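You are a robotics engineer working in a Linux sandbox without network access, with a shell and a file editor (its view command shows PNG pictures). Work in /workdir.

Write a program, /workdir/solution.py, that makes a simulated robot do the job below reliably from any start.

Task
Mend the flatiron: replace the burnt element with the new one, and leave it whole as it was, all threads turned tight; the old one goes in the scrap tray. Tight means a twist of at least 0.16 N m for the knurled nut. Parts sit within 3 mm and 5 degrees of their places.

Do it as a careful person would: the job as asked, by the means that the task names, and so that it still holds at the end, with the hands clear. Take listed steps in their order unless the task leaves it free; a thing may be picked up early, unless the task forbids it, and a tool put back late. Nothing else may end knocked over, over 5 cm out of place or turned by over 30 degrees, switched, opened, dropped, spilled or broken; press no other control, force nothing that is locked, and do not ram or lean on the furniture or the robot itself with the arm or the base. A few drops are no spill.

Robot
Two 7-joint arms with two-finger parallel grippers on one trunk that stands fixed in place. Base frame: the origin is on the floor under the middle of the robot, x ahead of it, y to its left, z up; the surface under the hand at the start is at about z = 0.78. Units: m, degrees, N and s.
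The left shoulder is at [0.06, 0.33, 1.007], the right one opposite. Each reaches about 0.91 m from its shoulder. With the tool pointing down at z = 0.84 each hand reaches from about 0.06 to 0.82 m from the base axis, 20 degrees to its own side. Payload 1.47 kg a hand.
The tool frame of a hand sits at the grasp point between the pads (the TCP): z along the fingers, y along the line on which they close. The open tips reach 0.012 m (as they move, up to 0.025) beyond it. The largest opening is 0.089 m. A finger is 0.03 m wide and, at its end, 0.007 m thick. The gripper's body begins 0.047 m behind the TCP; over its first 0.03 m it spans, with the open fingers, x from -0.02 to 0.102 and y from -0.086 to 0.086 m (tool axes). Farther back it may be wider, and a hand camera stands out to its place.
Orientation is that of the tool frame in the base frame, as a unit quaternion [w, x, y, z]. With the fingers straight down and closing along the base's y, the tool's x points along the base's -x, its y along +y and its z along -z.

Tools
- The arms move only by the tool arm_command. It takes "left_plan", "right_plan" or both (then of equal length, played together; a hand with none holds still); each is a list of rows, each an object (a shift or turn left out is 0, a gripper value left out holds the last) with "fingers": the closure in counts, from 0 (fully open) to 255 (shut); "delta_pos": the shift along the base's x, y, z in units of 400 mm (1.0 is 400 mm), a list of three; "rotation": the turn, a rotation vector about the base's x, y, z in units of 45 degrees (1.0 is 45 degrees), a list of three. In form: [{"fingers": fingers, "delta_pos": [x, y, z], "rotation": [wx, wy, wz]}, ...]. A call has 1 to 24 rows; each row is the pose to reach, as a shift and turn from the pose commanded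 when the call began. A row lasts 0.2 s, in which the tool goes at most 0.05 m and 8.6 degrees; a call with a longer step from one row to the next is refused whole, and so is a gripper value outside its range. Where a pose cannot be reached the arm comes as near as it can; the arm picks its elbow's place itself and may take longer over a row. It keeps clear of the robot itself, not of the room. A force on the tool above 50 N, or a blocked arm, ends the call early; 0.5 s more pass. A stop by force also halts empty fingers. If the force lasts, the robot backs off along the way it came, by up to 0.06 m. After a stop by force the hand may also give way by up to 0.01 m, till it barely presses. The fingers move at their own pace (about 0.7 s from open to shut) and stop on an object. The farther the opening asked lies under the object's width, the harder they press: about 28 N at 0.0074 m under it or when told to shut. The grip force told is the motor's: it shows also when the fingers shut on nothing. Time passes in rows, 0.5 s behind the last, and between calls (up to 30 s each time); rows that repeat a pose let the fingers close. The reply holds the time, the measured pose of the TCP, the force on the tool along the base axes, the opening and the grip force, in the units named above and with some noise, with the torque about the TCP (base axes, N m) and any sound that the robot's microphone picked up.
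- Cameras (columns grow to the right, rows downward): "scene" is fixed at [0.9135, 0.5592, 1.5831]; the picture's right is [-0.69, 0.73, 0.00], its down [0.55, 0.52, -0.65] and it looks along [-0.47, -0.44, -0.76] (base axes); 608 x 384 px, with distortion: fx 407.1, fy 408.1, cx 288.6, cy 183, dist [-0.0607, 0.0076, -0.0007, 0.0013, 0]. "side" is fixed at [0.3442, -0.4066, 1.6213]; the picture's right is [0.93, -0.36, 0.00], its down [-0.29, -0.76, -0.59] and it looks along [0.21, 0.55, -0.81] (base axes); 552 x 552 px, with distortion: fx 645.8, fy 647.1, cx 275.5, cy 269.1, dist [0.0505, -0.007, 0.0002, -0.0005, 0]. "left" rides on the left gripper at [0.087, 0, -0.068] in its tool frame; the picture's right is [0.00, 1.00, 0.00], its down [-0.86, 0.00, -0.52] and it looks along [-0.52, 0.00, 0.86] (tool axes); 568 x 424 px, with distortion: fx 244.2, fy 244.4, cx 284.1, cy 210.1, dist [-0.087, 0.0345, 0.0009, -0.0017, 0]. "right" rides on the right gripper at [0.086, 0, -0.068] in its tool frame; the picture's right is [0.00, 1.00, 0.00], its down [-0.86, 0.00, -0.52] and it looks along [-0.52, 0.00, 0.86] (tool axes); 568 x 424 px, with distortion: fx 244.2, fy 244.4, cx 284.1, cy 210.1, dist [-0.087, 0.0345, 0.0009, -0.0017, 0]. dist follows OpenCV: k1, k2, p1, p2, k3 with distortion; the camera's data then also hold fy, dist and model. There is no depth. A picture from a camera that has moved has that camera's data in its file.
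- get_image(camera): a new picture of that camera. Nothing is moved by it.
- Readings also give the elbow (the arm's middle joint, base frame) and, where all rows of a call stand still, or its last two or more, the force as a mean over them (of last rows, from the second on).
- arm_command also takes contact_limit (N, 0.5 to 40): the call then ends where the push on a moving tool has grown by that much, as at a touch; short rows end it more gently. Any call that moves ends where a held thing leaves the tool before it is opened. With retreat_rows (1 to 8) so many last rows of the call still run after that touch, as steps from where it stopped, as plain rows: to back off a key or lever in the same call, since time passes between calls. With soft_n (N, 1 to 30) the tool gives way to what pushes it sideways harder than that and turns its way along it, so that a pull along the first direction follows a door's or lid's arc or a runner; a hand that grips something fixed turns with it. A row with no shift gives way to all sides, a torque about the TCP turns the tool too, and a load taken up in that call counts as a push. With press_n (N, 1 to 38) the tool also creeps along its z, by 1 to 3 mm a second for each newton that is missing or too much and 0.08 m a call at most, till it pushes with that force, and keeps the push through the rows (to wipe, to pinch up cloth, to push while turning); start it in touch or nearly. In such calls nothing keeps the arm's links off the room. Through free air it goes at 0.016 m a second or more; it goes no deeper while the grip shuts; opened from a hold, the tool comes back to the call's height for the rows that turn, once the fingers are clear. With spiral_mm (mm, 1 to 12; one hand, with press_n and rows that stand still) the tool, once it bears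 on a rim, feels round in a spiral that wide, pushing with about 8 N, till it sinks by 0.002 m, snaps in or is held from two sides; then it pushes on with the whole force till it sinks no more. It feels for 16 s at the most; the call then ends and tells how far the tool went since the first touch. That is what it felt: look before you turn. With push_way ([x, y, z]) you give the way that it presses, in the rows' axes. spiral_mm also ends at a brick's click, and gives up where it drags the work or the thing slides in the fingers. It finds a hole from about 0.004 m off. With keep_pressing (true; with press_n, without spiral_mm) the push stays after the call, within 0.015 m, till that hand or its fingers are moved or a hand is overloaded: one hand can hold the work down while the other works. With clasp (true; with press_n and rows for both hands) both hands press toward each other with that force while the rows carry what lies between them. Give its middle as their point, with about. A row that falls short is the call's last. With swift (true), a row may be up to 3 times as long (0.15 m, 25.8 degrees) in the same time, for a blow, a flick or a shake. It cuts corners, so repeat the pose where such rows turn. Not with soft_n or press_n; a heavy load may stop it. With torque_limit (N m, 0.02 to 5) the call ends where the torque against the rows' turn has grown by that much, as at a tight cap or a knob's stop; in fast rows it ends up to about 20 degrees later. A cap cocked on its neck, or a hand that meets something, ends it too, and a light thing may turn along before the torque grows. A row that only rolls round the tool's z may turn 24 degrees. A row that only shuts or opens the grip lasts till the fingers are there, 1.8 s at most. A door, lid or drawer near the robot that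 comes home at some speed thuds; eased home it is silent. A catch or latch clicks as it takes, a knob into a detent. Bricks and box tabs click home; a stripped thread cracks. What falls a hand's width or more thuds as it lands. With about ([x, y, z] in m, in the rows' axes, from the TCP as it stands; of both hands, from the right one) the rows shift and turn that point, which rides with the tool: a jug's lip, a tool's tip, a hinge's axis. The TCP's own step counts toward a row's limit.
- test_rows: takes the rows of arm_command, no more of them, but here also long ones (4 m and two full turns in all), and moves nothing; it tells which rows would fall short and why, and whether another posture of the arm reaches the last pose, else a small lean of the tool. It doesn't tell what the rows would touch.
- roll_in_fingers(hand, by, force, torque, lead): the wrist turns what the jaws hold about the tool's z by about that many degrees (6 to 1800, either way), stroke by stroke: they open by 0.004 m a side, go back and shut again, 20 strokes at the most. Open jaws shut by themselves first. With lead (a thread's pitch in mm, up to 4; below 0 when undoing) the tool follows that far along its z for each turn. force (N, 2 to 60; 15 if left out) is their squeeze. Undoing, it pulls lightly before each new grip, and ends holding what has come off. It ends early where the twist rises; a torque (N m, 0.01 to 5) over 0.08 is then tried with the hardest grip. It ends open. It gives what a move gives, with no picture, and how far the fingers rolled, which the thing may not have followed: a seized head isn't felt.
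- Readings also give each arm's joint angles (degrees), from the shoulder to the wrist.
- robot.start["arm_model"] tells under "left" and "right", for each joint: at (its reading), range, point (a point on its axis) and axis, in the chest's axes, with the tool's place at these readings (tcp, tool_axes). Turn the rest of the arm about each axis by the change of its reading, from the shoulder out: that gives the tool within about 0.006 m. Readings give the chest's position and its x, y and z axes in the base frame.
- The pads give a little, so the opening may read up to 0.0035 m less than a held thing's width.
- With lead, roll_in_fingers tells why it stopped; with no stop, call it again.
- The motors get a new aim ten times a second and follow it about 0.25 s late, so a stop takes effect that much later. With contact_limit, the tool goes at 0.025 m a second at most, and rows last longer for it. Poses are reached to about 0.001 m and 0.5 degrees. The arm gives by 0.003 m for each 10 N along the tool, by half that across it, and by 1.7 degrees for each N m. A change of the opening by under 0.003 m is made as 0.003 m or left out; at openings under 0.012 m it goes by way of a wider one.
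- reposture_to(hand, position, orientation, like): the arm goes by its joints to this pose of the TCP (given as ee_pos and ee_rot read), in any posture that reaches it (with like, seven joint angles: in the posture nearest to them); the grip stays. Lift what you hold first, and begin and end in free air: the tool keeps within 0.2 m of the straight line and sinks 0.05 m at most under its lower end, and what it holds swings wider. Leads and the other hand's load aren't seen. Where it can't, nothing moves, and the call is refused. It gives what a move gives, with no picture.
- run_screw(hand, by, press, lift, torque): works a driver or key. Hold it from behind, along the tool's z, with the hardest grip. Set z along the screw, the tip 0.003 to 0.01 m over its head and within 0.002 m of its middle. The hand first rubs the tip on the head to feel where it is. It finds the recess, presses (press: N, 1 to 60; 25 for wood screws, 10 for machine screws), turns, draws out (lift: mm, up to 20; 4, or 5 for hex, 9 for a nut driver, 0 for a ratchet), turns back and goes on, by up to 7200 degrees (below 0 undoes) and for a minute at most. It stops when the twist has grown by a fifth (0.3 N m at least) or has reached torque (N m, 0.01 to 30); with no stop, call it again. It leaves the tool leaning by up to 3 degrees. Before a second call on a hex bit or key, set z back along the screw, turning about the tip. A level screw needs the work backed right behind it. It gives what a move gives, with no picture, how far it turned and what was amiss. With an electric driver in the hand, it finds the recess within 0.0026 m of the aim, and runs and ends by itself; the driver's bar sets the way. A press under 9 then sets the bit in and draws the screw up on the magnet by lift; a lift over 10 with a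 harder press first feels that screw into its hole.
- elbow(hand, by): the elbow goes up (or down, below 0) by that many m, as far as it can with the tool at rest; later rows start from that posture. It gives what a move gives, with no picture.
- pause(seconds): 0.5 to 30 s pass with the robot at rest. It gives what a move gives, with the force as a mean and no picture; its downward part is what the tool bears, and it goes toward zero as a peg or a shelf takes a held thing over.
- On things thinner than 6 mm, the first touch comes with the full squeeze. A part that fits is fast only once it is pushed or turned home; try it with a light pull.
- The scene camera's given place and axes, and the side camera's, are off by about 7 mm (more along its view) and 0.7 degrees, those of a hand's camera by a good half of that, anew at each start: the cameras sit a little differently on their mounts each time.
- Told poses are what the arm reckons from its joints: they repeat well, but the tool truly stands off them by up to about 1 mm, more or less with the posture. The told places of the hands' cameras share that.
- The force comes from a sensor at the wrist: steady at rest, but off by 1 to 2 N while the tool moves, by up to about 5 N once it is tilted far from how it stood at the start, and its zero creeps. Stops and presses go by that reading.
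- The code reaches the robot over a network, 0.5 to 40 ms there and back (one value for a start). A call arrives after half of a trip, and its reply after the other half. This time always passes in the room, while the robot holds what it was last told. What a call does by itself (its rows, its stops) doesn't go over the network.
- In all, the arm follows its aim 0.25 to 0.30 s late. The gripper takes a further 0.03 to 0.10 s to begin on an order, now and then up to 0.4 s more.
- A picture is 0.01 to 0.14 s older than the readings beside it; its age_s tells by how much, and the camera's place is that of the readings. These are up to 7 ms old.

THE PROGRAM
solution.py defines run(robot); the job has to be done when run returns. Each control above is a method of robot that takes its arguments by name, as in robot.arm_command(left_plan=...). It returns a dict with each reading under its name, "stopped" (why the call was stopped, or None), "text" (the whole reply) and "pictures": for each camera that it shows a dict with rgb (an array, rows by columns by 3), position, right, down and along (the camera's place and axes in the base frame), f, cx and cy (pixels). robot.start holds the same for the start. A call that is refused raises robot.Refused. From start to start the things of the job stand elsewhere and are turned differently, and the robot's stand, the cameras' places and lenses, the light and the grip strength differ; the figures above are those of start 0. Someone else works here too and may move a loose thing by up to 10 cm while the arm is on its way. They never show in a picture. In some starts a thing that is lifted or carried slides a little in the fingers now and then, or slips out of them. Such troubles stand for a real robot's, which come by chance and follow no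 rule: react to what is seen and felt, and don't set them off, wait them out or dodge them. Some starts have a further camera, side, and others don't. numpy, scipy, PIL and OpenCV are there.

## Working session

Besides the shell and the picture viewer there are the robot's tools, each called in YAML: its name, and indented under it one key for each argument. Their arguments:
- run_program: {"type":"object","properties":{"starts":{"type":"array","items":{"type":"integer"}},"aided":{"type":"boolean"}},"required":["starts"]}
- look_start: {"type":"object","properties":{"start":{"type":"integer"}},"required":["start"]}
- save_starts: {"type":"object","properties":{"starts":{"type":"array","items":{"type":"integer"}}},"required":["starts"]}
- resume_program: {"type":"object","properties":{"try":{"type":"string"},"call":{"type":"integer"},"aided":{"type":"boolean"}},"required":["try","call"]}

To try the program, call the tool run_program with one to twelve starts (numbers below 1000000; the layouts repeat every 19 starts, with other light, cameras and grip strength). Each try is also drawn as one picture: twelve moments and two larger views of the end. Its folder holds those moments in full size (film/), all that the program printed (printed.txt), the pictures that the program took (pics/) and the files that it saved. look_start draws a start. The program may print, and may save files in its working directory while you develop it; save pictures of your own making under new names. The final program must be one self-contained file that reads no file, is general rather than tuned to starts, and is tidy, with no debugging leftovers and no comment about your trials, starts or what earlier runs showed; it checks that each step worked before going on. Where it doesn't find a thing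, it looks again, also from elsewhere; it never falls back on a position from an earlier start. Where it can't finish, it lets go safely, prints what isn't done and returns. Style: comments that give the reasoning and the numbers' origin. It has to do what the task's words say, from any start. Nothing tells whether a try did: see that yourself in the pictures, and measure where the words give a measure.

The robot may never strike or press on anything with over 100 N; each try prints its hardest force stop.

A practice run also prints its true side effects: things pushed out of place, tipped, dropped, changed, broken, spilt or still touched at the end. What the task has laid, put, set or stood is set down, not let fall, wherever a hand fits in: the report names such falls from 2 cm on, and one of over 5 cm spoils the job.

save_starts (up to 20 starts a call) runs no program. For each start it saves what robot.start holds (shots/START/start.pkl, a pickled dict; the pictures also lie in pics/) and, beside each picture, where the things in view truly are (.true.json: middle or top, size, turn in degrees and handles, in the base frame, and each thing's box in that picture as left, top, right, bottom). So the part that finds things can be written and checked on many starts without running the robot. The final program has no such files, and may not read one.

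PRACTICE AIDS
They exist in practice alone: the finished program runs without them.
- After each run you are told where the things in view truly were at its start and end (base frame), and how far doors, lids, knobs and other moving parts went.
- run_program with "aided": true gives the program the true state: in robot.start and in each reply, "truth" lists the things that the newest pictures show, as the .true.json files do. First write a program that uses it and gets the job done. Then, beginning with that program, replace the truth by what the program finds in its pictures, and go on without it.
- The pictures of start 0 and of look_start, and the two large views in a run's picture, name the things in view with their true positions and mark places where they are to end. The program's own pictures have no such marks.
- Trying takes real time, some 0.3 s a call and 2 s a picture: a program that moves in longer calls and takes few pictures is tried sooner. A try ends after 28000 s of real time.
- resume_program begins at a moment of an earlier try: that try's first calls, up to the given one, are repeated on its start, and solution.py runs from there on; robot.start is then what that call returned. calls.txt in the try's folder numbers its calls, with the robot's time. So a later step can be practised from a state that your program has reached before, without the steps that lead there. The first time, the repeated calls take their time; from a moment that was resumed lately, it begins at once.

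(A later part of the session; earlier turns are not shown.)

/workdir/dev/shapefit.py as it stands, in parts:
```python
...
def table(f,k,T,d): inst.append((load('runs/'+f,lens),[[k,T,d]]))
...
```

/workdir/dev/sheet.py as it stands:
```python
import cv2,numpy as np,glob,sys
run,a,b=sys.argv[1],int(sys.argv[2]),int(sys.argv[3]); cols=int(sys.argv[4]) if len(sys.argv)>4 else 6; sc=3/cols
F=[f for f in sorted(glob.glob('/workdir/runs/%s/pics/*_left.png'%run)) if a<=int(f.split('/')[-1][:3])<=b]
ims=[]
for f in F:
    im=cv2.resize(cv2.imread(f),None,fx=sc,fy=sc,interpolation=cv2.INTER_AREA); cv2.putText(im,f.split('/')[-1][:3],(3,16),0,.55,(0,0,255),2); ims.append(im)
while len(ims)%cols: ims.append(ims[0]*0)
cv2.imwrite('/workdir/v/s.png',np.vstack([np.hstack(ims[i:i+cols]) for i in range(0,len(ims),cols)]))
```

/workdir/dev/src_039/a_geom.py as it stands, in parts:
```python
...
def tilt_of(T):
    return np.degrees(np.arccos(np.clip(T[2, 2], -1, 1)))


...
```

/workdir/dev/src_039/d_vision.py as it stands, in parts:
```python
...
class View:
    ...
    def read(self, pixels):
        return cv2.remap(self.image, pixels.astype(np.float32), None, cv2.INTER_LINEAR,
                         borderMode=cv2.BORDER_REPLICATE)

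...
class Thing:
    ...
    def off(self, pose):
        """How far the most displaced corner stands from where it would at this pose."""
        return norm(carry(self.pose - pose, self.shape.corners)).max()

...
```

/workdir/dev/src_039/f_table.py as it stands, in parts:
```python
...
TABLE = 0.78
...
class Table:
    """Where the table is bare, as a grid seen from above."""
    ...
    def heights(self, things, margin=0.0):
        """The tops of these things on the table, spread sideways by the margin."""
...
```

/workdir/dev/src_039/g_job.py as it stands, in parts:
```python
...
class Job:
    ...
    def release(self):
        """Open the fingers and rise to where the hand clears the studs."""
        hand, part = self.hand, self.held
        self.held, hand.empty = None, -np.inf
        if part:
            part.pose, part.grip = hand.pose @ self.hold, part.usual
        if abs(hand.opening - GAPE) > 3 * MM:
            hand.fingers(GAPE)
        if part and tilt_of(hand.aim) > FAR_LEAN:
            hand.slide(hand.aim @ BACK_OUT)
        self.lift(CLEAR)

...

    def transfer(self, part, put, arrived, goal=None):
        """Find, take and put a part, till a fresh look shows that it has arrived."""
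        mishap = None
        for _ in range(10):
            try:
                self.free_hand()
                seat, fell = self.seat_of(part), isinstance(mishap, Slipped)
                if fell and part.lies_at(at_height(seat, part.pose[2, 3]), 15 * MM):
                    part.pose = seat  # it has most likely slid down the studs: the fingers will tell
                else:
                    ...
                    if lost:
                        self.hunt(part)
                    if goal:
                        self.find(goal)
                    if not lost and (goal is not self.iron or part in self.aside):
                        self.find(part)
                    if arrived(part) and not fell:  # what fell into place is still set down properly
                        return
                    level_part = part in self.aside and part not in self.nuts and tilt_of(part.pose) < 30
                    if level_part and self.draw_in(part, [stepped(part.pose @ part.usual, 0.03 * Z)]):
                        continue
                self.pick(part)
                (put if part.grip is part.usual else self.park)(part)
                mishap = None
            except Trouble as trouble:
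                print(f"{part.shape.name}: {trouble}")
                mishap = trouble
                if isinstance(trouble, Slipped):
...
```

View /workdir/v/s.png

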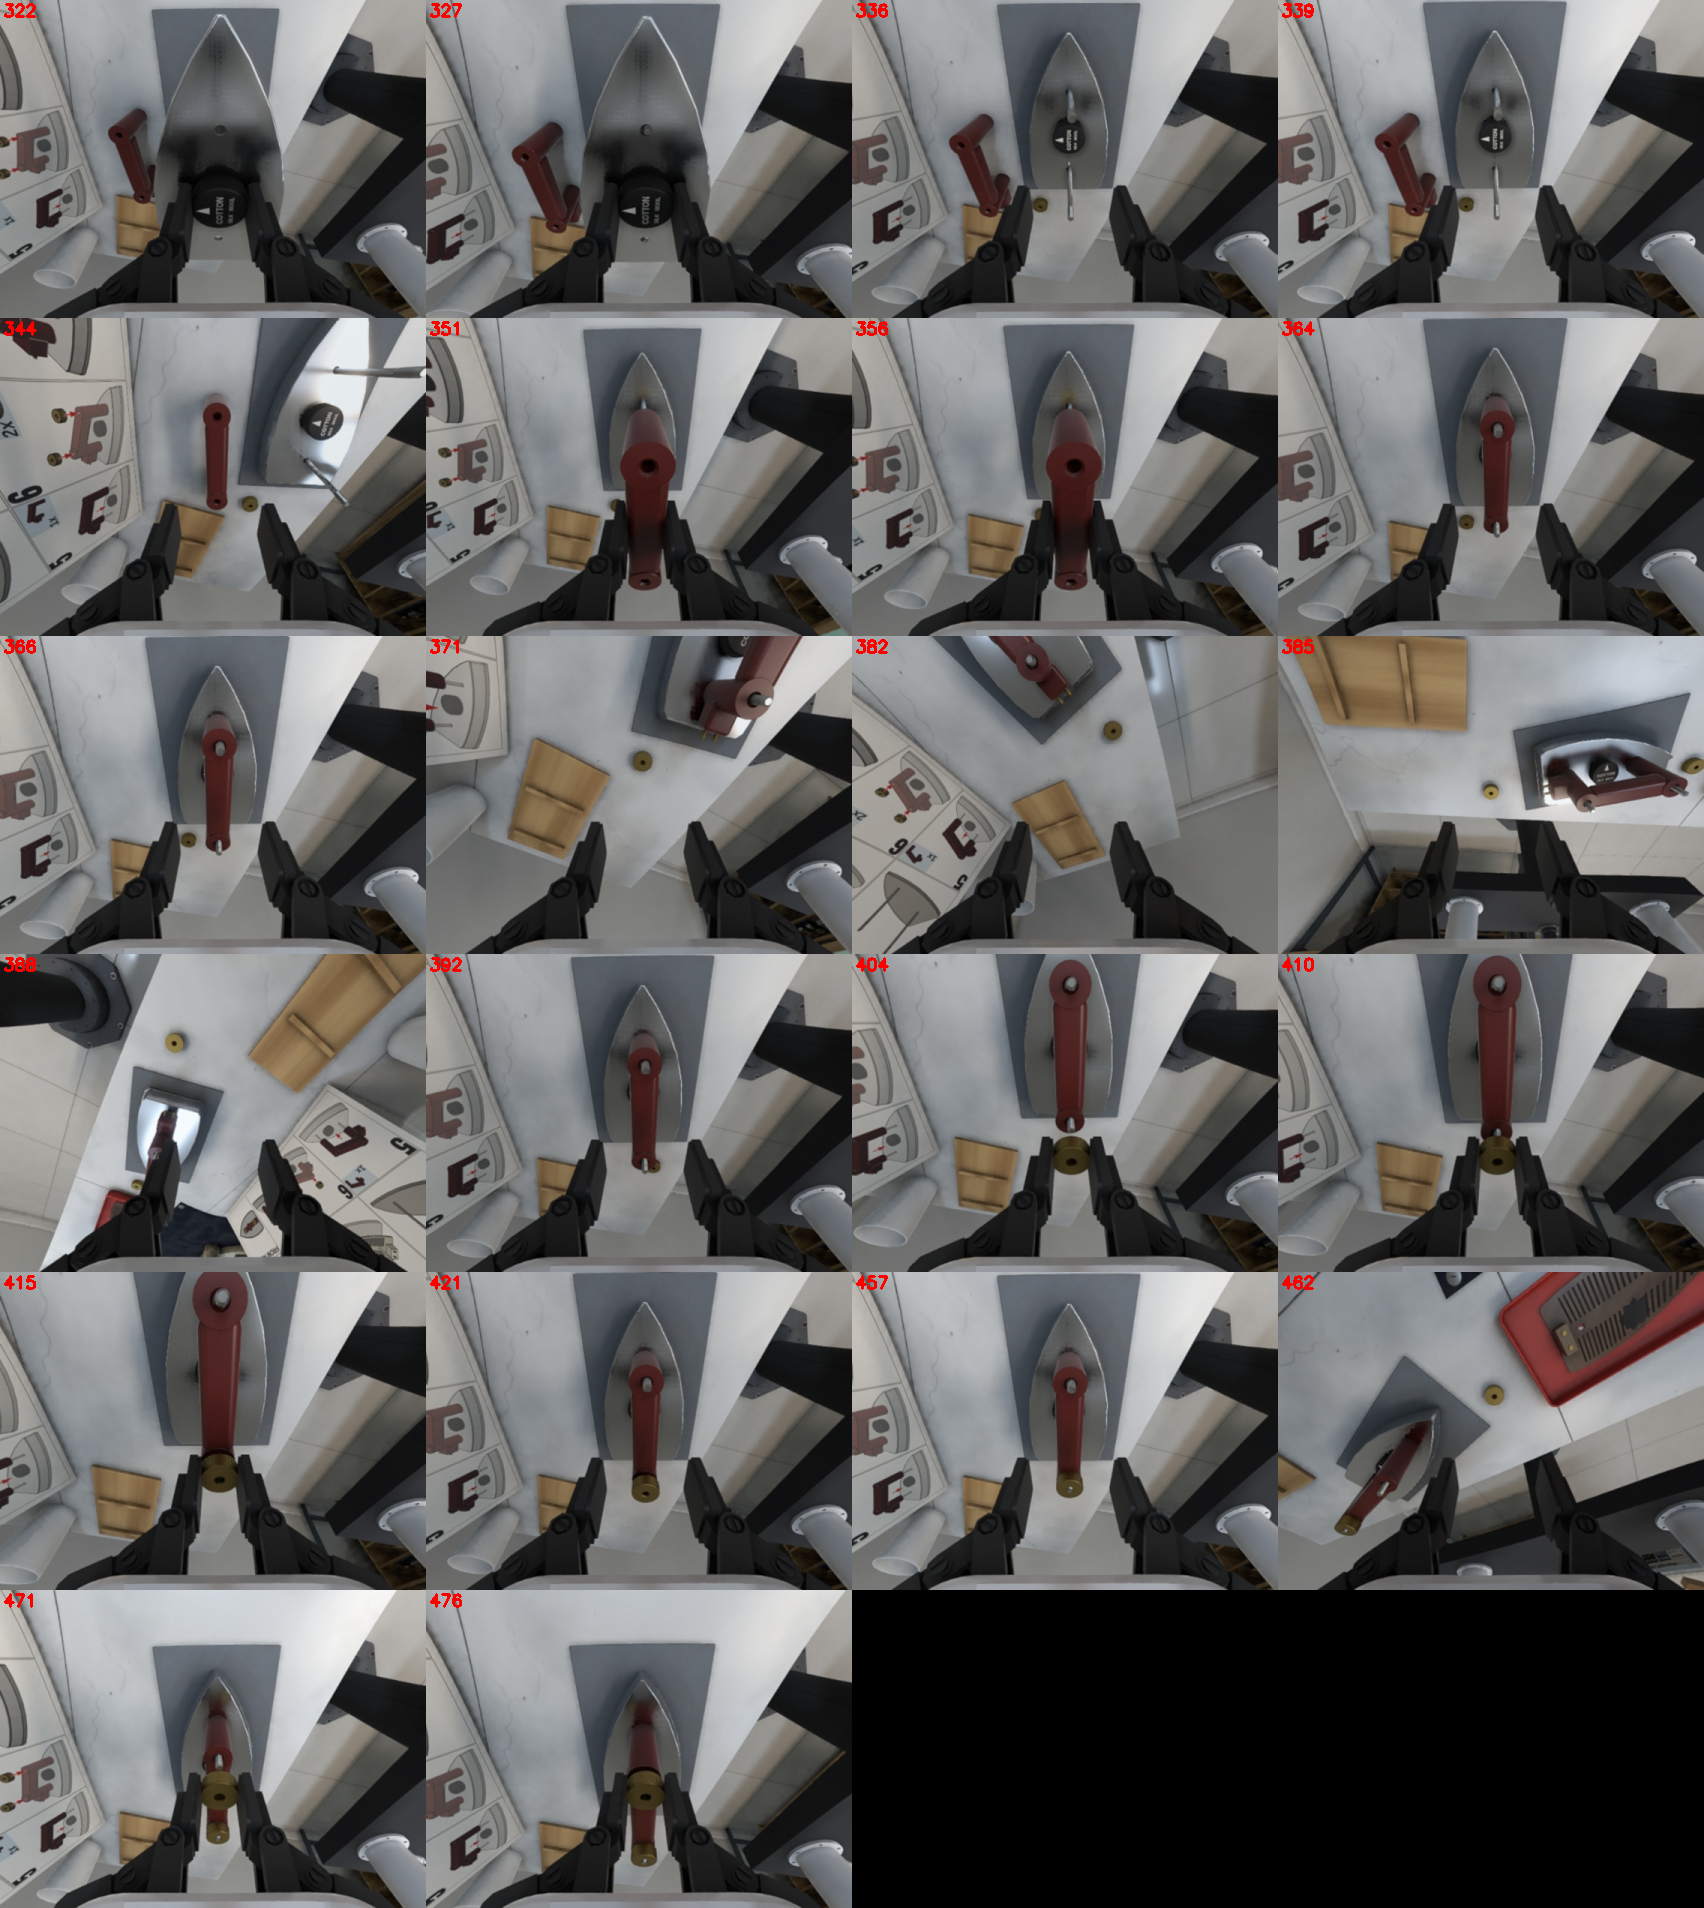

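run_program:
  starts: [2070,2071,2072,2073,2074,2075,2076,2077,2078,2079,2080,2081]

```text
start 2070: the program ran to its end; ended at 895 s after 436 calls; force stops 0; side effects: none; picture: runs/040_start2070/film.png
truly, at the start (base frame, m): flatiron base middle [0.603, 0.23, 0.843], turned -103.0 degrees; new element middle [0.631, 0.565, 0.804], turned 112.0 degrees; chrome hood middle [0.603, 0.23, 0.812], turned -103.0 degrees; red flatiron handle middle [0.607, 0.248, 0.853], turned -103.0 degrees; knurled nut middle [0.616, 0.288, 0.894], turned -103.0 degrees; knurled nut middle [0.593, 0.19, 0.894], turned -103.0 degrees; scrap top [0.63, -0.077, 0.784], turned -92.0 degrees; scrap tray middle [0.63, -0.077, 0.791], turned -92.0 degrees
truly, at the end (base frame, m): flatiron base middle [0.602, 0.23, 0.843], turned -103.0 degrees; new element middle [0.603, 0.23, 0.8], turned -103.0 degrees; chrome hood middle [0.602, 0.229, 0.812], turned -103.0 degrees; red flatiron handle middle [0.607, 0.249, 0.853], turned -103.0 degrees; knurled nut middle [0.616, 0.288, 0.894], turned 54.0 degrees; knurled nut middle [0.593, 0.191, 0.894], turned 65.0 degrees; burnt element middle [0.63, -0.086, 0.792], turned -92.0 degrees; scrap top [0.63, -0.077, 0.784], turned -92.0 degrees; grey silicone mat middle [0.603, 0.23, 0.782], turned -103.0 degrees; element rest middle [0.66, 0.515, 0.788], turned -71.0 degrees
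truly, parts that move: large fibre router front antenna turns from 4 (shut) to 95 (open) degrees: 4.4 at the start, 4.4 to 4.4 on the way, 4.4 at the end; bit case lid turns from 0 (shut) to 165 (open) degrees: -0 at the start, -0 to -0 on the way, -0 at the end
The flatiron is mended, and the burnt element is in the scrap tray.

start 2071: the program ran to its end; ended at 884 s after 429 calls; force stops 0; side effects: none; picture: runs/040_start2071/film.png
truly, at the start (base frame, m): flatiron base middle [0.539, 0.17, 0.843], turned -91.0 degrees; new element middle [0.489, 0.404, 0.8], turned 176.0 degrees; chrome hood middle [0.539, 0.17, 0.812], turned -91.0 degrees; red flatiron handle middle [0.54, 0.189, 0.853], turned -91.0 degrees; knurled nut middle [0.54, 0.23, 0.894], turned -91.0 degrees; knurled nut middle [0.538, 0.13, 0.894], turned -91.0 degrees; scrap top [0.537, -0.113, 0.784], turned -91.0 degrees; scrap tray middle [0.537, -0.113, 0.791], turned -91.0 degrees; grey silicone mat middle [0.539, 0.17, 0.782], turned -91.0 degrees
truly, at the end (base frame, m): flatiron base middle [0.539, 0.171, 0.843], turned -91.0 degrees; new element middle [0.538, 0.171, 0.8], turned -91.0 degrees; chrome hood middle [0.539, 0.17, 0.812], turned -91.0 degrees; red flatiron handle middle [0.54, 0.19, 0.853], turned -91.0 degrees; knurled nut middle [0.54, 0.23, 0.894], turned 73.0 degrees; knurled nut middle [0.537, 0.13, 0.894], turned 93.0 degrees; burnt element middle [0.538, -0.122, 0.792], turned -91.0 degrees; scrap top [0.537, -0.113, 0.784], turned -91.0 degrees; element rest middle [0.553, 0.438, 0.788], turned -65.0 degrees; grey silicone mat middle [0.539, 0.17, 0.782], turned -91.0 degrees
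truly, parts that move: large fibre router front antenna turns from 4 (shut) to 95 (open) degrees: 4.4 at the start, 4.4 to 4.4 on the way, 4.4 at the end
The flatiron is mended, and the burnt element is in the scrap tray.

start 2072: the program ran to its end; ended at 966 s after 466 calls; force stops 0; side effects: none; picture: runs/040_start2072/film.png
truly, at the start (base frame, m): flatiron base middle [0.667, 0.179, 0.843], turned -81.0 degrees; new element middle [0.609, 0.426, 0.801], turned 139.0 degrees; chrome hood middle [0.667, 0.179, 0.812], turned -81.0 degrees; red flatiron handle middle [0.664, 0.198, 0.853], turned -81.0 degrees; knurled nut middle [0.657, 0.238, 0.894], turned -81.0 degrees; knurled nut middle [0.674, 0.139, 0.894], turned -81.0 degrees; scrap top [0.628, -0.099, 0.784], turned -80.0 degrees; scrap tray middle [0.628, -0.099, 0.791], turned -80.0 degrees; element rest middle [0.666, 0.492, 0.788], turned -87.0 degrees; grey silicone mat middle [0.667, 0.179, 0.782], turned -81.0 degrees
truly, at the end (base frame, m): flatiron base middle [0.666, 0.179, 0.843], turned -81.0 degrees; new element middle [0.665, 0.179, 0.8], turned -81.0 degrees; chrome hood middle [0.665, 0.178, 0.812], turned -81.0 degrees; red flatiron handle middle [0.663, 0.198, 0.853], turned -81.0 degrees; knurled nut middle [0.656, 0.238, 0.894], turned 124.0 degrees; knurled nut middle [0.672, 0.139, 0.894], turned 111.0 degrees; burnt element middle [0.629, -0.109, 0.792], turned -80.0 degrees; scrap top [0.628, -0.099, 0.784], turned -80.0 degrees; element rest middle [0.666, 0.492, 0.788], turned -87.0 degrees
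truly, parts that move: large fibre router front antenna turns from 4 (shut) to 95 (open) degrees: 4.4 at the start, 4.4 to 4.4 on the way, 4.4 at the end
nut: it slipped out of the fingers
The flatiron is mended, and the burnt element is in the scrap tray.

start 2073: the program ran to its end; ended at 944 s after 478 calls; force stops 0; side effects: none; picture: runs/040_start2073/film.png
truly, at the start (base frame, m): flatiron base middle [0.731, 0.202, 0.843], turned -93.0 degrees; new element middle [0.702, 0.558, 0.804], turned 164.0 degrees; chrome hood middle [0.731, 0.202, 0.812], turned -93.0 degrees; red flatiron handle middle [0.732, 0.221, 0.853], turned -93.0 degrees; knurled nut middle [0.734, 0.261, 0.894], turned -93.0 degrees; knurled nut middle [0.729, 0.161, 0.894], turned -93.0 degrees; scrap top [0.692, -0.136, 0.784], turned -76.0 degrees; scrap tray middle [0.692, -0.136, 0.791], turned -76.0 degrees
truly, at the end (base frame, m): flatiron base middle [0.714, 0.206, 0.843], turned -93.0 degrees; new element middle [0.714, 0.206, 0.8], turned -93.0 degrees; chrome hood middle [0.714, 0.205, 0.812], turned -93.0 degrees; red flatiron handle middle [0.715, 0.225, 0.853], turned -93.0 degrees; knurled nut middle [0.717, 0.265, 0.894], turned 84.0 degrees; knurled nut middle [0.712, 0.165, 0.894], turned 88.0 degrees; burnt element middle [0.695, -0.148, 0.792], turned -76.0 degrees; scrap top [0.692, -0.136, 0.784], turned -76.0 degrees
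truly, parts that move: large fibre router front antenna turns from 4 (shut) to 95 (open) degrees: 4.4 at the start, 4.4 to 4.4 on the way, 4.4 at the end
The flatiron is mended, and the burnt element is in the scrap tray.

start 2074: the program ran to its end; ended at 1409 s after 493 calls; force stops 0; side effects: di plate on the floor; picture: runs/040_start2074/film.png
truly, at the start (base frame, m): flatiron base middle [0.607, 0.152, 0.843], turned -104.0 degrees; new element middle [0.554, 0.41, 0.798], turned 114.0 degrees; chrome hood middle [0.607, 0.152, 0.812], turned -104.0 degrees; red flatiron handle middle [0.612, 0.171, 0.853], turned -104.0 degrees; knurled nut middle [0.621, 0.21, 0.894], turned -104.0 degrees; knurled nut middle [0.598, 0.113, 0.894], turned -104.0 degrees; scrap top [0.538, -0.157, 0.784], turned -98.0 degrees; scrap tray middle [0.538, -0.157, 0.791], turned -98.0 degrees
truly, at the end (base frame, m): flatiron base middle [0.575, 0.108, 0.843], turned -80.0 degrees; new element middle [0.575, 0.109, 0.8], turned -80.0 degrees; pressure plate middle [-0.185, 0.897, 0.01], turned 67.0 degrees; chrome hood middle [0.474, 0.226, 0.8], turned -96.0 degrees; red flatiron handle middle [0.597, -0.007, 0.815], turned -10.0 degrees; knurled nut middle [0.653, 0.313, 0.786], turned 133.0 degrees; knurled nut middle [0.487, 0.096, 0.786], turned 96.0 degrees; burnt element middle [0.536, -0.167, 0.792], turned -98.0 degrees; scrap top [0.538, -0.157, 0.784], turned -98.0 degrees; element rest middle [0.621, 0.443, 0.788], turned -73.0 degrees; grey silicone mat middle [0.606, 0.149, 0.782], turned -103.0 degrees
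new element: it hangs too crookedly in the fingers
pressure plate: the fingers did not get round it
pressure plate: the pressure plate was not found
pressure plate: the pressure plate was not found
pressure plate: the pressure plate was not found
pressure plate: the pressure plate was not found
pressure plate: the pressure plate was not found
pressure plate: the pressure plate was not found
pressure plate: the pressure plate was not found
pressure plate: the fingers did not get round it
pressure plate: the fingers did not get round it
Stopped: the pressure plate could not be put in its place. Not done: fitting the pressure plate, fitting the hood, fitting the handle, screwing a nut on, screwing a nut on.

start 2075: the program ran to its end; ended at 917 s after 460 calls; force stops 0; side effects: none; picture: runs/040_start2075/film.png
truly, at the start (base frame, m): flatiron base middle [0.624, 0.218, 0.843], turned -89.0 degrees; new element middle [0.584, 0.477, 0.802], turned 145.0 degrees; chrome hood middle [0.624, 0.218, 0.812], turned -89.0 degrees; red flatiron handle middle [0.624, 0.237, 0.853], turned -89.0 degrees; knurled nut middle [0.623, 0.278, 0.894], turned -89.0 degrees; knurled nut middle [0.624, 0.178, 0.894], turned -89.0 degrees; scrap top [0.636, -0.054, 0.784], turned -98.0 degrees
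truly, at the end (base frame, m): flatiron base middle [0.624, 0.219, 0.843], turned -90.0 degrees; new element middle [0.624, 0.22, 0.8], turned -90.0 degrees; chrome hood middle [0.625, 0.219, 0.812], turned -90.0 degrees; red flatiron handle middle [0.625, 0.238, 0.853], turned -90.0 degrees; knurled nut middle [0.624, 0.278, 0.894], turned 79.0 degrees; knurled nut middle [0.624, 0.178, 0.894], turned 89.0 degrees; burnt element middle [0.636, -0.062, 0.792], turned -98.0 degrees; scrap top [0.636, -0.054, 0.784], turned -98.0 degrees; element rest middle [0.619, 0.487, 0.788], turned -75.0 degrees; grey silicone mat middle [0.624, 0.219, 0.782], turned -89.0 degrees
truly, parts that move: large fibre router front antenna turns from 4 (shut) to 95 (open) degrees: 4.4 at the start, 4.4 to 4.4 on the way, 4.4 at the end
The flatiron is mended, and the burnt element is in the scrap tray.

start 2076: the program ran to its end; ended at 953 s after 460 calls; force stops 0; side effects: none; picture: runs/040_start2076/film.png
truly, at the start (base frame, m): flatiron base middle [0.641, 0.144, 0.843], turned -61.0 degrees; new element middle [0.641, 0.389, 0.805], turned -32.0 degrees; chrome hood middle [0.641, 0.144, 0.812], turned -61.0 degrees; red flatiron handle middle [0.632, 0.161, 0.853], turned -61.0 degrees; knurled nut middle [0.613, 0.197, 0.894], turned -61.0 degrees; knurled nut middle [0.661, 0.109, 0.894], turned -61.0 degrees; scrap top [0.655, -0.186, 0.784], turned -82.0 degrees
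truly, at the end (base frame, m): flatiron base middle [0.641, 0.145, 0.843], turned -62.0 degrees; new element middle [0.64, 0.146, 0.8], turned -62.0 degrees; chrome hood middle [0.641, 0.145, 0.812], turned -62.0 degrees; red flatiron handle middle [0.633, 0.162, 0.853], turned -62.0 degrees; knurled nut middle [0.613, 0.197, 0.894], turned 142.0 degrees; knurled nut middle [0.661, 0.109, 0.894], turned 146.0 degrees; burnt element middle [0.656, -0.192, 0.792], turned -82.0 degrees; scrap top [0.655, -0.186, 0.784], turned -82.0 degrees; element rest middle [0.652, 0.434, 0.788], turned -76.0 degrees
truly, parts that move: bit case lid turns from 0 (shut) to 165 (open) degrees: -0 at the start, -0 to -0 on the way, -0 at the end; large fibre router front antenna turns from 4 (shut) to 95 (open) degrees: 4.4 at the start, 4.4 to 4.4 on the way, 4.4 at the end
nut: the fingers did not get round it
The flatiron is mended, and the burnt element is in the scrap tray.

start 2077: the program ran to its end; ended at 1002 s after 493 calls; force stops 0; side effects: none; picture: runs/040_start2077/film.png
truly, at the start (base frame, m): flatiron base middle [0.712, 0.124, 0.843], turned -100.0 degrees; new element middle [0.737, 0.375, 0.804], turned -126.0 degrees; chrome hood middle [0.712, 0.124, 0.812], turned -100.0 degrees; red flatiron handle middle [0.715, 0.143, 0.853], turned -100.0 degrees; knurled nut middle [0.722, 0.183, 0.894], turned -100.0 degrees; knurled nut middle [0.705, 0.084, 0.894], turned -100.0 degrees; scrap top [0.741, -0.152, 0.784], turned -90.0 degrees; grey silicone mat middle [0.712, 0.124, 0.782], turned -100.0 degrees
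truly, at the end (base frame, m): flatiron base middle [0.694, 0.13, 0.843], turned -100.0 degrees; new element middle [0.694, 0.131, 0.8], turned -100.0 degrees; chrome hood middle [0.694, 0.13, 0.812], turned -100.0 degrees; red flatiron handle middle [0.698, 0.15, 0.853], turned -100.0 degrees; knurled nut middle [0.705, 0.189, 0.894], turned 70.0 degrees; knurled nut middle [0.687, 0.09, 0.894], turned 69.0 degrees; burnt element middle [0.742, -0.164, 0.792], turned -89.0 degrees; scrap top [0.741, -0.152, 0.784], turned -90.0 degrees
The flatiron is mended, and the burnt element is in the scrap tray.

start 2078: the program ran to its end; ended at 884 s after 433 calls; force stops 0; side effects: none; picture: runs/040_start2078/film.png
truly, at the start (base frame, m): flatiron base middle [0.611, 0.102, 0.843], turned -74.0 degrees; new element middle [0.651, 0.438, 0.8], turned 149.0 degrees; chrome hood middle [0.611, 0.102, 0.812], turned -74.0 degrees; red flatiron handle middle [0.606, 0.12, 0.853], turned -74.0 degrees; knurled nut middle [0.595, 0.159, 0.894], turned -74.0 degrees; knurled nut middle [0.623, 0.063, 0.894], turned -74.0 degrees; scrap top [0.641, -0.238, 0.784], turned -85.0 degrees; grey silicone mat middle [0.612, 0.102, 0.782], turned -74.0 degrees
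truly, at the end (base frame, m): flatiron base middle [0.612, 0.102, 0.843], turned -74.0 degrees; new element middle [0.612, 0.104, 0.8], turned -74.0 degrees; chrome hood middle [0.612, 0.102, 0.812], turned -74.0 degrees; red flatiron handle middle [0.607, 0.122, 0.853], turned -74.0 degrees; knurled nut middle [0.595, 0.16, 0.894], turned 126.0 degrees; knurled nut middle [0.623, 0.064, 0.894], turned 130.0 degrees; burnt element middle [0.643, -0.255, 0.792], turned -85.0 degrees; scrap top [0.641, -0.238, 0.784], turned -85.0 degrees; element rest middle [0.7, 0.416, 0.788], turned -90.0 degrees
truly, parts that move: large fibre router front antenna turns from 4 (shut) to 95 (open) degrees: 4.4 at the start, 4.4 to 4.4 on the way, 4.4 at the end
The flatiron is mended, and the burnt element is in the scrap tray.

start 2079: the program ran to its end; ended at 945 s after 447 calls; force stops 0; side effects: none; picture: runs/040_start2079/film.png
truly, at the start (base frame, m): flatiron base middle [0.641, 0.2, 0.843], turned -99.0 degrees; new element middle [0.615, 0.516, 0.804], turned 161.0 degrees; chrome hood middle [0.641, 0.2, 0.812], turned -99.0 degrees; red flatiron handle middle [0.644, 0.218, 0.853], turned -99.0 degrees; knurled nut middle [0.65, 0.259, 0.894], turned -99.0 degrees; knurled nut middle [0.635, 0.16, 0.894], turned -99.0 degrees; scrap top [0.603, -0.07, 0.784], turned -89.0 degrees; scrap tray middle [0.603, -0.07, 0.791], turned -89.0 degrees; grey silicone mat middle [0.641, 0.2, 0.782], turned -99.0 degrees
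truly, at the end (base frame, m): flatiron base middle [0.641, 0.201, 0.843], turned -99.0 degrees; new element middle [0.642, 0.201, 0.8], turned -99.0 degrees; chrome hood middle [0.642, 0.2, 0.812], turned -99.0 degrees; red flatiron handle middle [0.645, 0.22, 0.853], turned -99.0 degrees; knurled nut middle [0.651, 0.26, 0.894], turned 68.0 degrees; knurled nut middle [0.635, 0.161, 0.894], turned 67.0 degrees; burnt element middle [0.602, -0.08, 0.792], turned -89.0 degrees; scrap top [0.603, -0.07, 0.784], turned -89.0 degrees; grey silicone mat middle [0.641, 0.2, 0.782], turned -99.0 degrees; element rest middle [0.665, 0.488, 0.788], turned -73.0 degrees
truly, parts that move: large fibre router front antenna turns from 4 (shut) to 95 (open) degrees: 4.4 at the start, 4.4 to 4.4 on the way, 4.4 at the end; bit case lid turns from 0 (shut) to 165 (open) degrees: -0 at the start, -0 to -0 on the way, -0 at the end
The flatiron is mended, and the burnt element is in the scrap tray.

start 2080: the program ran to its end; ended at 904 s after 440 calls; force stops 0; side effects: none; picture: runs/040_start2080/film.png
truly, at the start (base frame, m): flatiron base middle [0.586, 0.191, 0.843], turned -70.0 degrees; new element middle [0.592, 0.486, 0.805], turned -62.0 degrees; chrome hood middle [0.586, 0.191, 0.812], turned -70.0 degrees; red flatiron handle middle [0.58, 0.209, 0.853], turned -70.0 degrees; knurled nut middle [0.566, 0.247, 0.894], turned -70.0 degrees; knurled nut middle [0.6, 0.153, 0.894], turned -70.0 degrees; scrap top [0.547, -0.097, 0.784], turned -88.0 degrees; scrap tray middle [0.547, -0.097, 0.791], turned -88.0 degrees; element rest middle [0.633, 0.482, 0.788], turned -95.0 degrees; grey silicone mat middle [0.586, 0.191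, 0.782], turned -70.0 degrees; plastic cup middle [0.78, 0.57, 0.83], turned -90.0 degrees
truly, at the end (base frame, m): flatiron base middle [0.586, 0.192, 0.843], turned -71.0 degrees; new element middle [0.586, 0.193, 0.8], turned -71.0 degrees; chrome hood middle [0.587, 0.192, 0.812], turned -71.0 degrees; red flatiron handle middle [0.58, 0.211, 0.853], turned -71.0 degrees; knurled nut middle [0.567, 0.249, 0.894], turned 121.0 degrees; knurled nut middle [0.6, 0.154, 0.894], turned 136.0 degrees; burnt element middle [0.547, -0.107, 0.792], turned -87.0 degrees; scrap top [0.547, -0.097, 0.784], turned -88.0 degrees; grey silicone mat middle [0.586, 0.192, 0.782], turned -70.0 degrees; element rest middle [0.633, 0.482, 0.788], turned -95.0 degrees
truly, parts that move: large fibre router front antenna turns from 4 (shut) to 95 (open) degrees: 4.4 at the start, 4.4 to 4.4 on the way, 4.4 at the end; bit case lid turns from 0 (shut) to 165 (open) degrees: -0 at the start, -0 to -0 on the way, -0 at the end
The flatiron is mended, and the burnt element is in the scrap tray.

start 2081: the program ran to its end; ended at 991 s after 489 calls; force stops 0; side effects: none; picture: runs/040_start2081/film.png
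truly, at the start (base frame, m): flatiron base middle [0.707, 0.108, 0.843], turned -78.0 degrees; new element middle [0.697, 0.428, 0.804], turned 152.0 degrees; chrome hood middle [0.707, 0.108, 0.812], turned -78.0 degrees; red flatiron handle middle [0.703, 0.127, 0.853], turned -78.0 degrees; knurled nut middle [0.694, 0.167, 0.894], turned -78.0 degrees; knurled nut middle [0.715, 0.069, 0.894], turned -78.0 degrees; scrap top [0.746, -0.197, 0.784], turned -85.0 degrees
truly, at the end (base frame, m): flatiron base middle [0.684, 0.117, 0.843], turned -78.0 degrees; new element middle [0.683, 0.118, 0.8], turned -78.0 degrees; chrome hood middle [0.684, 0.117, 0.812], turned -78.0 degrees; red flatiron handle middle [0.679, 0.136, 0.853], turned -78.0 degrees; knurled nut middle [0.672, 0.176, 0.894], turned 115.0 degrees; knurled nut middle [0.692, 0.078, 0.894], turned 124.0 degrees; burnt element middle [0.748, -0.201, 0.792], turned -84.0 degrees; scrap top [0.746, -0.197, 0.784], turned -85.0 degrees
The flatiron is mended, and the burnt element is in the scrap tray.
```

View /workdir/runs/040_start2074/film.png

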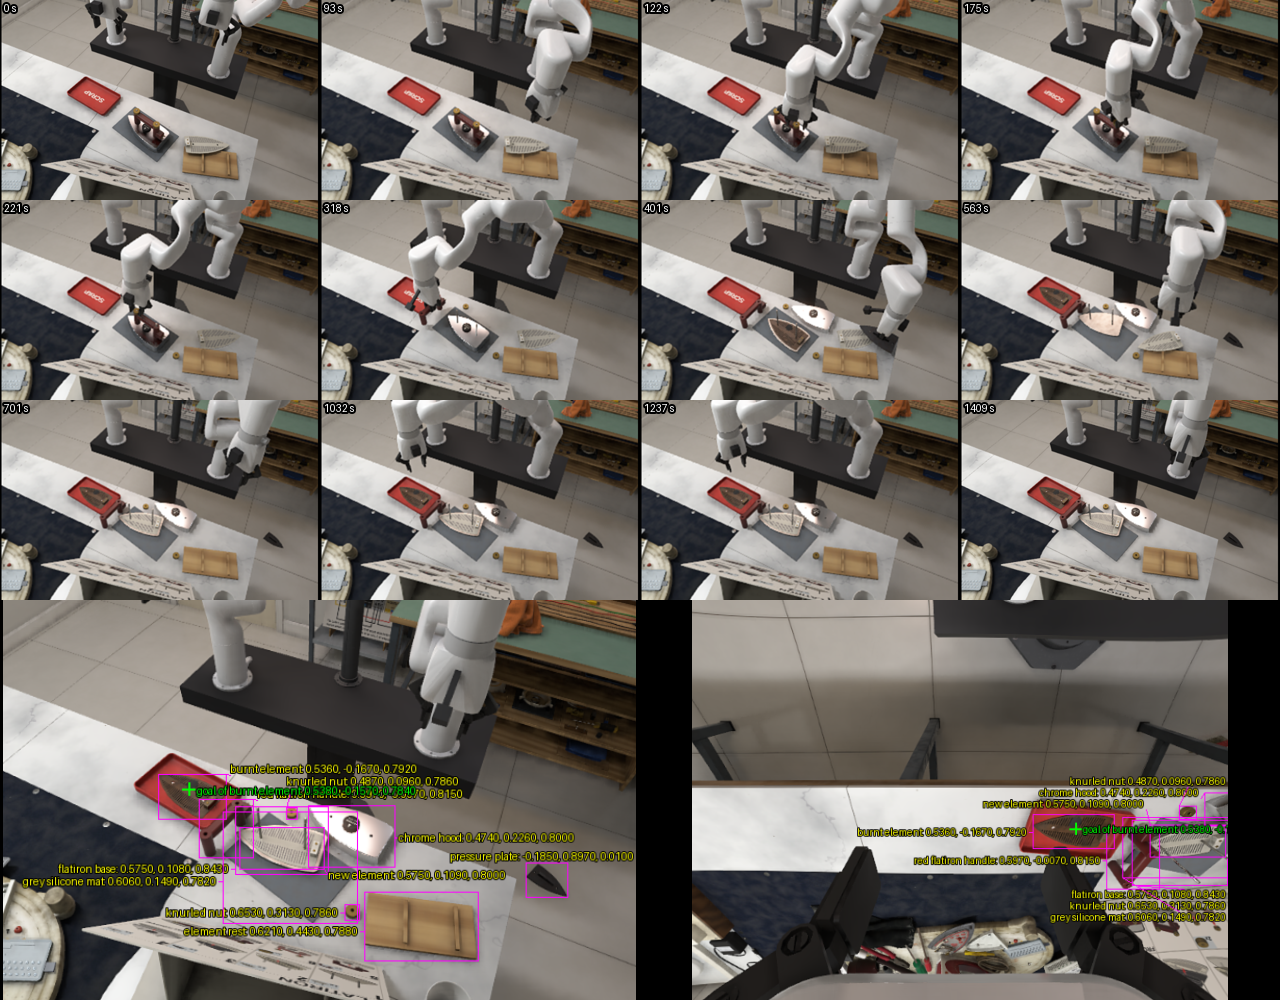

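```bash
cd /workdir; ls runs/040_start2074/pics/*_left.png | sed 's/.*\///; s/_left.png//' | tr '\n' ' '; python3 dev/sheet.py 040_start2074 225 350 4; sed -n 235,350p runs/040_start2074/calls.txt | awk '{printf "%s:%s:%s  ", $1,$2,substr($4,1,5)}'
```

```text
000 006 010 014 018 021 025 029 033 039 043 075 086 091 120 131 136 143 154 160 167 178 183 193 204 208 213 226 237 242 247 252 258 269 272 283 287 290 295 298 301 304 308 320 324 334 338 343 346 349 352 356 359 372 375 378 382 385 389 392 395 398 401 405 408 411 414 417 421 424 427 430 433 437 440 443 446 449 453 456 459 462 465 469 472 475 478 481 485 488 491 494 497 502 515 518 521 524 527 532 235:539.8:arm_c  236:540.8:pause  237:540.8:get_i  238:547.9:arm_c  239:549.9:arm_c  240:551.2:arm_c  241:552.2:arm_c  242:553.6:arm_c  243:554.6:arm_c  244:555.9:arm_c  245:556.9:arm_c  246:558.4:repos  247:559.4:pause  248:559.4:get_i  249:562.5:repos  250:563.5:pause  251:563.5:get_i  252:566.6:repos  253:567.6:pause  254:567.6:get_i  255:597.0:repos  256:598.2:arm_c  257:599.2:pause  258:599.2:get_i  259:602.1:arm_c  260:603.1:pause  261:603.1:get_i  262:606.2:repos  263:607.2:pause  264:607.2:get_i  265:610.4:repos  266:611.4:pause  267:611.4:get_i  268:618.6:repos  269:619.8:arm_c  270:620.8:pause  271:620.8:get_i  272:622.9:arm_c  273:624.7:repos  274:625.9:arm_c  275:631.2:arm_c  276:632.6:arm_c  277:633.9:arm_c  278:636.1:arm_c  279:637.4:arm_c  280:640.2:arm_c  281:641.2:pause  282:641.2:get_i  283:644.3:arm_c  284:646.0:arm_c  285:647.0:pause  286:647.0:get_i  287:652.6:arm_c  288:654.2:arm_c  289:655.3:arm_c  290:656.7:arm_c  291:658.3:arm_c  292:659.2:arm_c  293:660.5:repos  294:661.7:arm_c  295:662.7:pause  296:662.7:get_i  297:664.9:arm_c  298:665.9:pause  299:665.9:get_i  300:667.7:arm_c  301:669.8:repos  302:671.0:arm_c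  303:672.0:pause  304:672.0:get_i  305:675.6:arm_c  306:676.6:pause  307:676.6:get_i  308:679.8:repos  309:680.8:pause  310:680.8:get_i  311:683.9:repos  312:684.9:pause  313:684.9:get_i  314:700.9:repos  315:701.9:pause  316:701.9:get_i  317:708.7:repos  318:709.7:pause  319:709.7:get_i  320:742.7:repos  321:744.0:arm_c  322:748.5:arm_c  323:750.3:arm_c  324:751.6:arm_c  325:753.2:arm_c  326:754.3:arm_c  327:755.6:arm_c  328:756.6:arm_c  329:758.3:repos  330:759.3:pause  331:759.3:get_i  332:762.4:repos  333:763.4:pause  334:763.4:get_i  335:766.5:repos  336:767.5:pause  337:767.5:get_i  338:785.6:repos  339:786.6:pause  340:786.6:get_i  341:793.4:repos  342:794.4:pause  343:794.4:get_i  344:826.5:repos  345:827.5:pause  346:827.5:get_i  347:830.6:repos  348:831.6:pause  349:831.6:get_i  350:834.7:repos  
```

View /workdir/v/s.png

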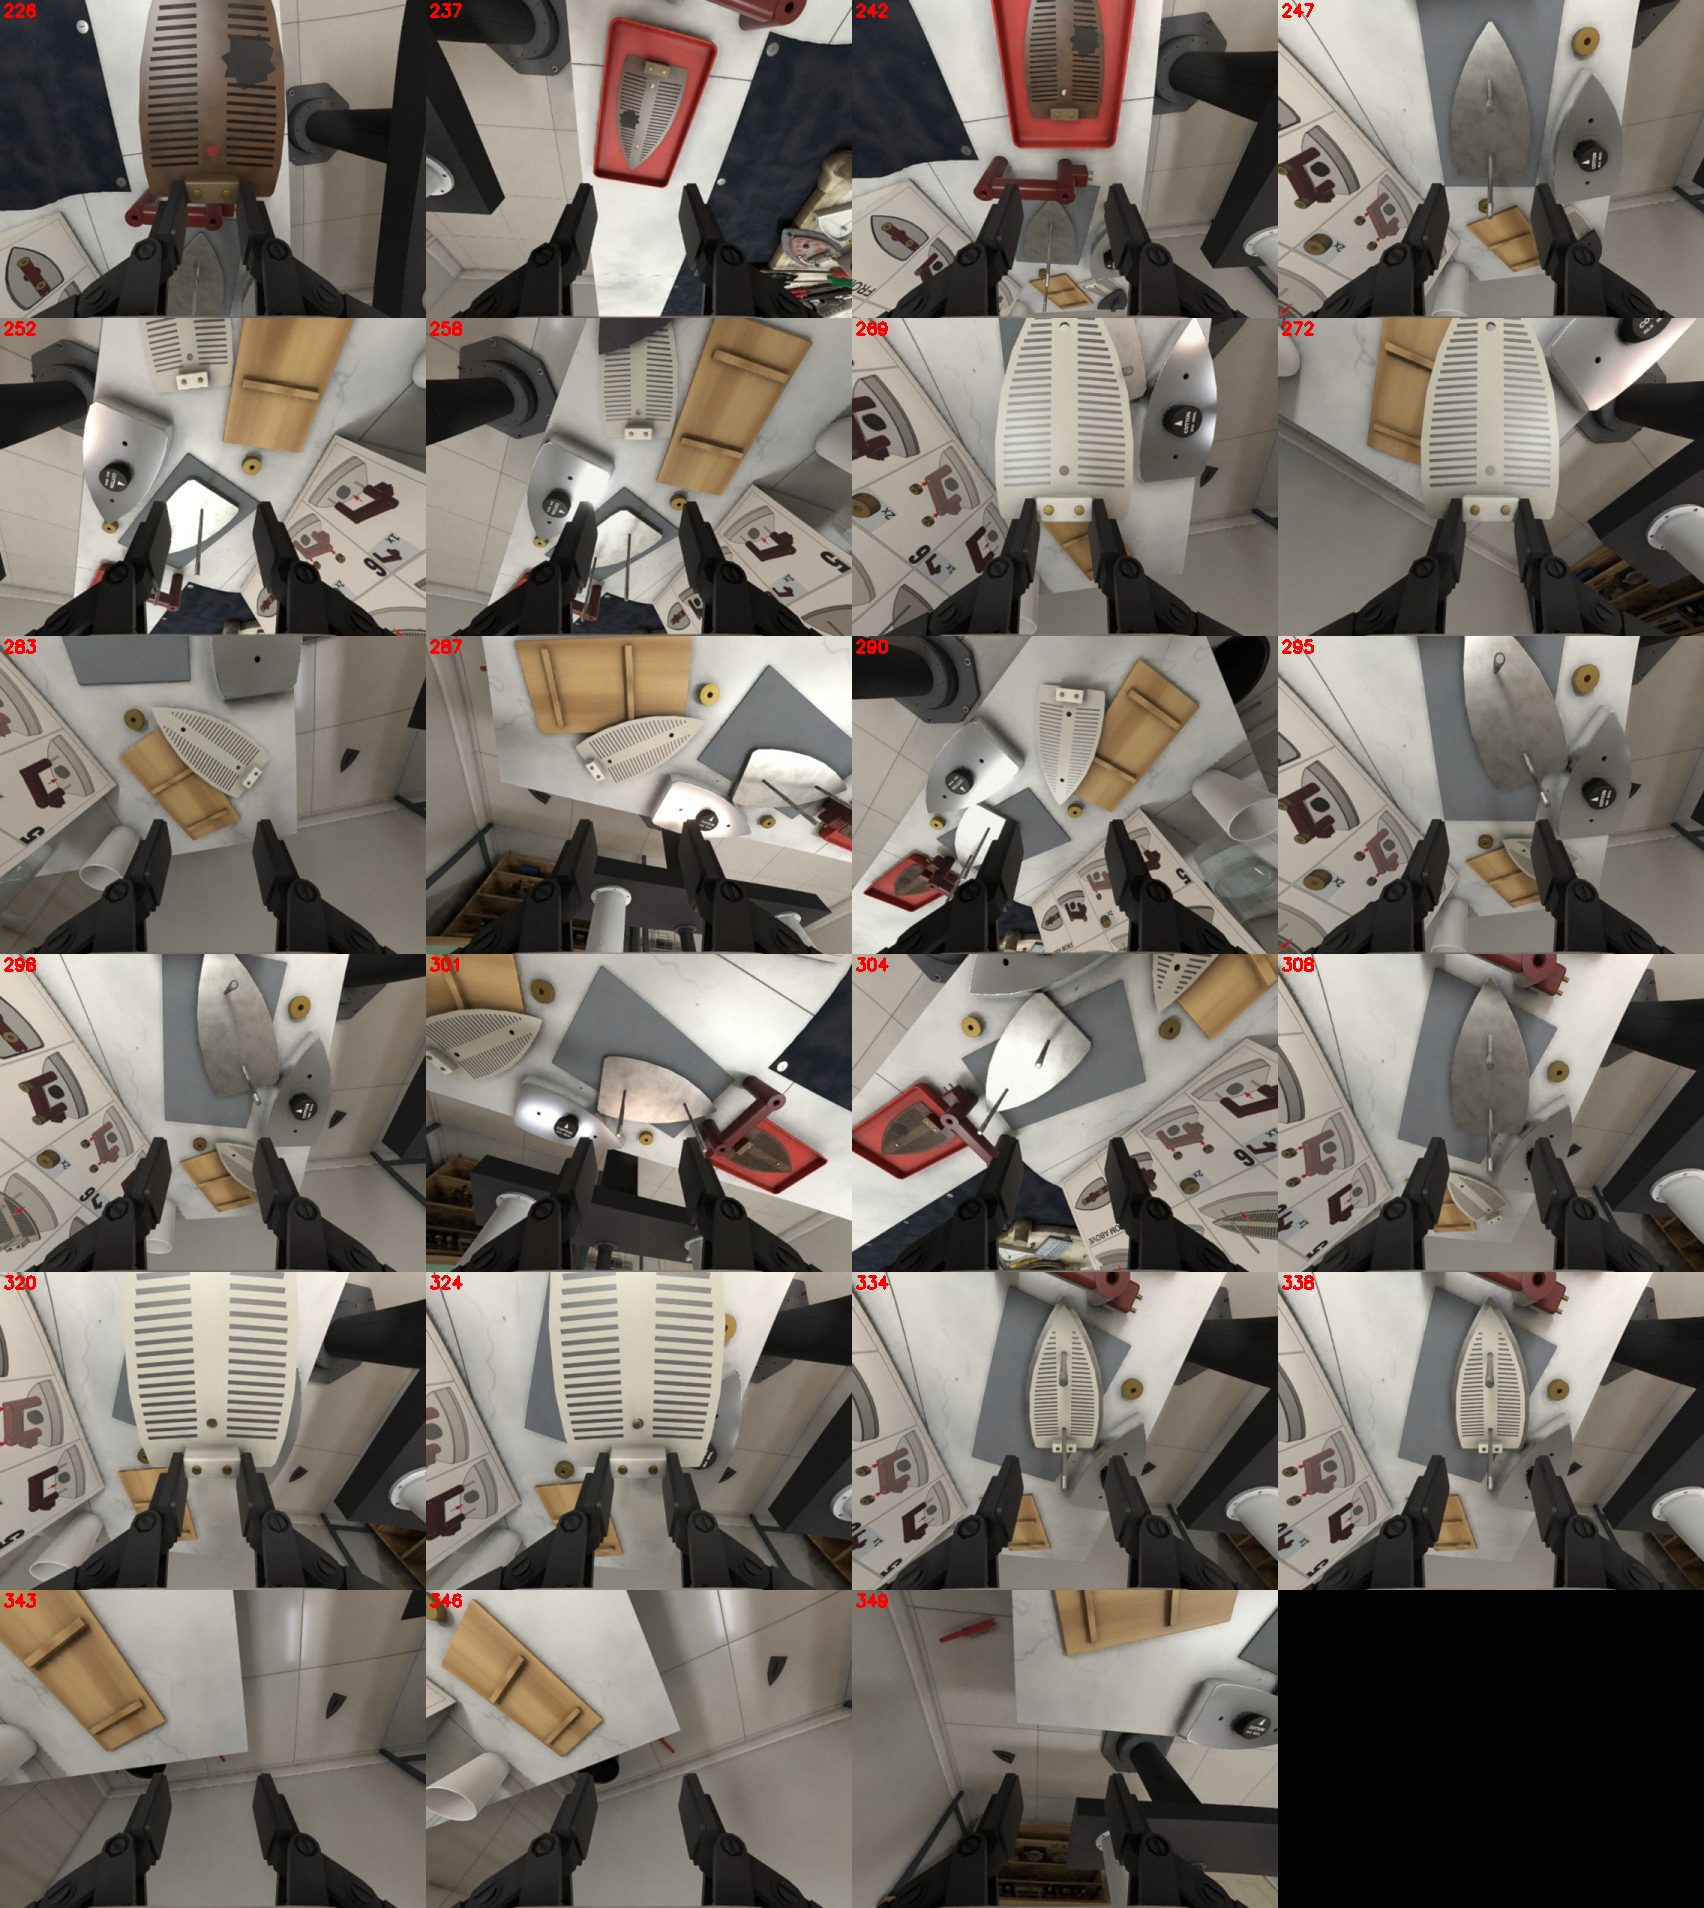

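```bash
cd /workdir && python3 - <<'P'
p='src/g_job.py'; s=open(p).read()
old="""        if part:
            part.pose, part.grip = hand.pose @ self.hold, part.usual
"""
new="""        if part:
            part.pose, part.grip = hand.pose @ self.hold, part.usual
            self.aside.sort(key=lambda other: other is part)  # what is let go last lies uppermost
"""
assert old in s; s=s.replace(old,new)
old="""    def transfer(self, part, put, arrived, goal=None):
"""
new="""    def loads_on(self, part):
        \"\"\"The parts that lie on this one, by more than the half square centimetre that a fit may be off.
        An element is too thin to be felt under them, so one that has been moved unseen may get covered.\"\"\"
        later = self.aside[self.aside.index(part) + 1:] if part in self.aside else []
        own, *others = (self.table.heights([thing]) > TABLE for thing in (part, *later))
        return [load for load, area in zip(later, others) if (area & own).sum() * Table.CELL ** 2 > 0.5e-4]

    def uncover(self, part):
        \"\"\"Park elsewhere what lies on a part, and would be tipped off it; tells whether there was anything.\"\"\"
        loads = self.loads_on(part)
        for load in loads[::-1]:
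            self.moved = True
            self.transfer(load, self.park, lambda load: load not in self.loads_on(part))
        return bool(loads)

    def transfer(self, part, put, arrived, goal=None):
"""
assert old in s; s=s.replace(old,new)
old="""                    level_part = part in self.aside and part not in self.nuts and tilt_of(part.pose) < 30
"""
new="""                    if self.uncover(part):
                        continue
                    level_part = part in self.aside and part not in self.nuts and tilt_of(part.pose) < 30
"""
assert old in s; s=s.replace(old,new)
open(p,'w').write(s)
P
./build.sh; cat dev/t15.py; cat runs/040_start2074/pics/258_left.json | head -c 900; python3 dev/sheet.py 040_start2074 70 215 4
```

```text
1710 lines
# replay prepare() offline from the pictures of an unlogged run
exec(open('/workdir/dev/dv.py').read())
START=pickle.load(open('/workdir/runs/010_start1/start.pkl','rb'))
def pics(run):
    out=[]
    for f in sorted(glob.glob('/workdir/runs/%s/pics/*_left.png'%run)):
        p=json.load(open(f[:-3]+'json')); p=p.get('camera',p) if isinstance(p.get('camera'),dict) else p
        p['rgb']=cv2.imread(f)[...,::-1].copy(); out.append(p)
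    return out
def offline(run):
    class R: start=START
    j=Job(R); P=pics(run); j.P=P; j.k=0; h=j.hand; j.V=[]
    def look():
        j.k+=1; told=told_pose(P[j.k]); v=View(P[j.k],told,h.lens,told@inv(h.camera),h.opening); v.n=j.k; j.V.append(v); return v
    h.look=look; h.opening=0; j.travel=lambda *a,**k:None
    return j
{"position": [0.4957, 0.4452, 1.0179], "right": [0.8532, 0.5216, -0.0009], "down": [0.4462, -0.729, 0.5191], "along": [0.2701, -0.4432, -0.8548], "f": 244.2, "cx": 284.1, "cy": 210.1, "fy": 244.4, "dist": [-0.087, 0.0345, 0.0009, -0.0017, 0], "model": "radial", "age_s": 0.044}
```

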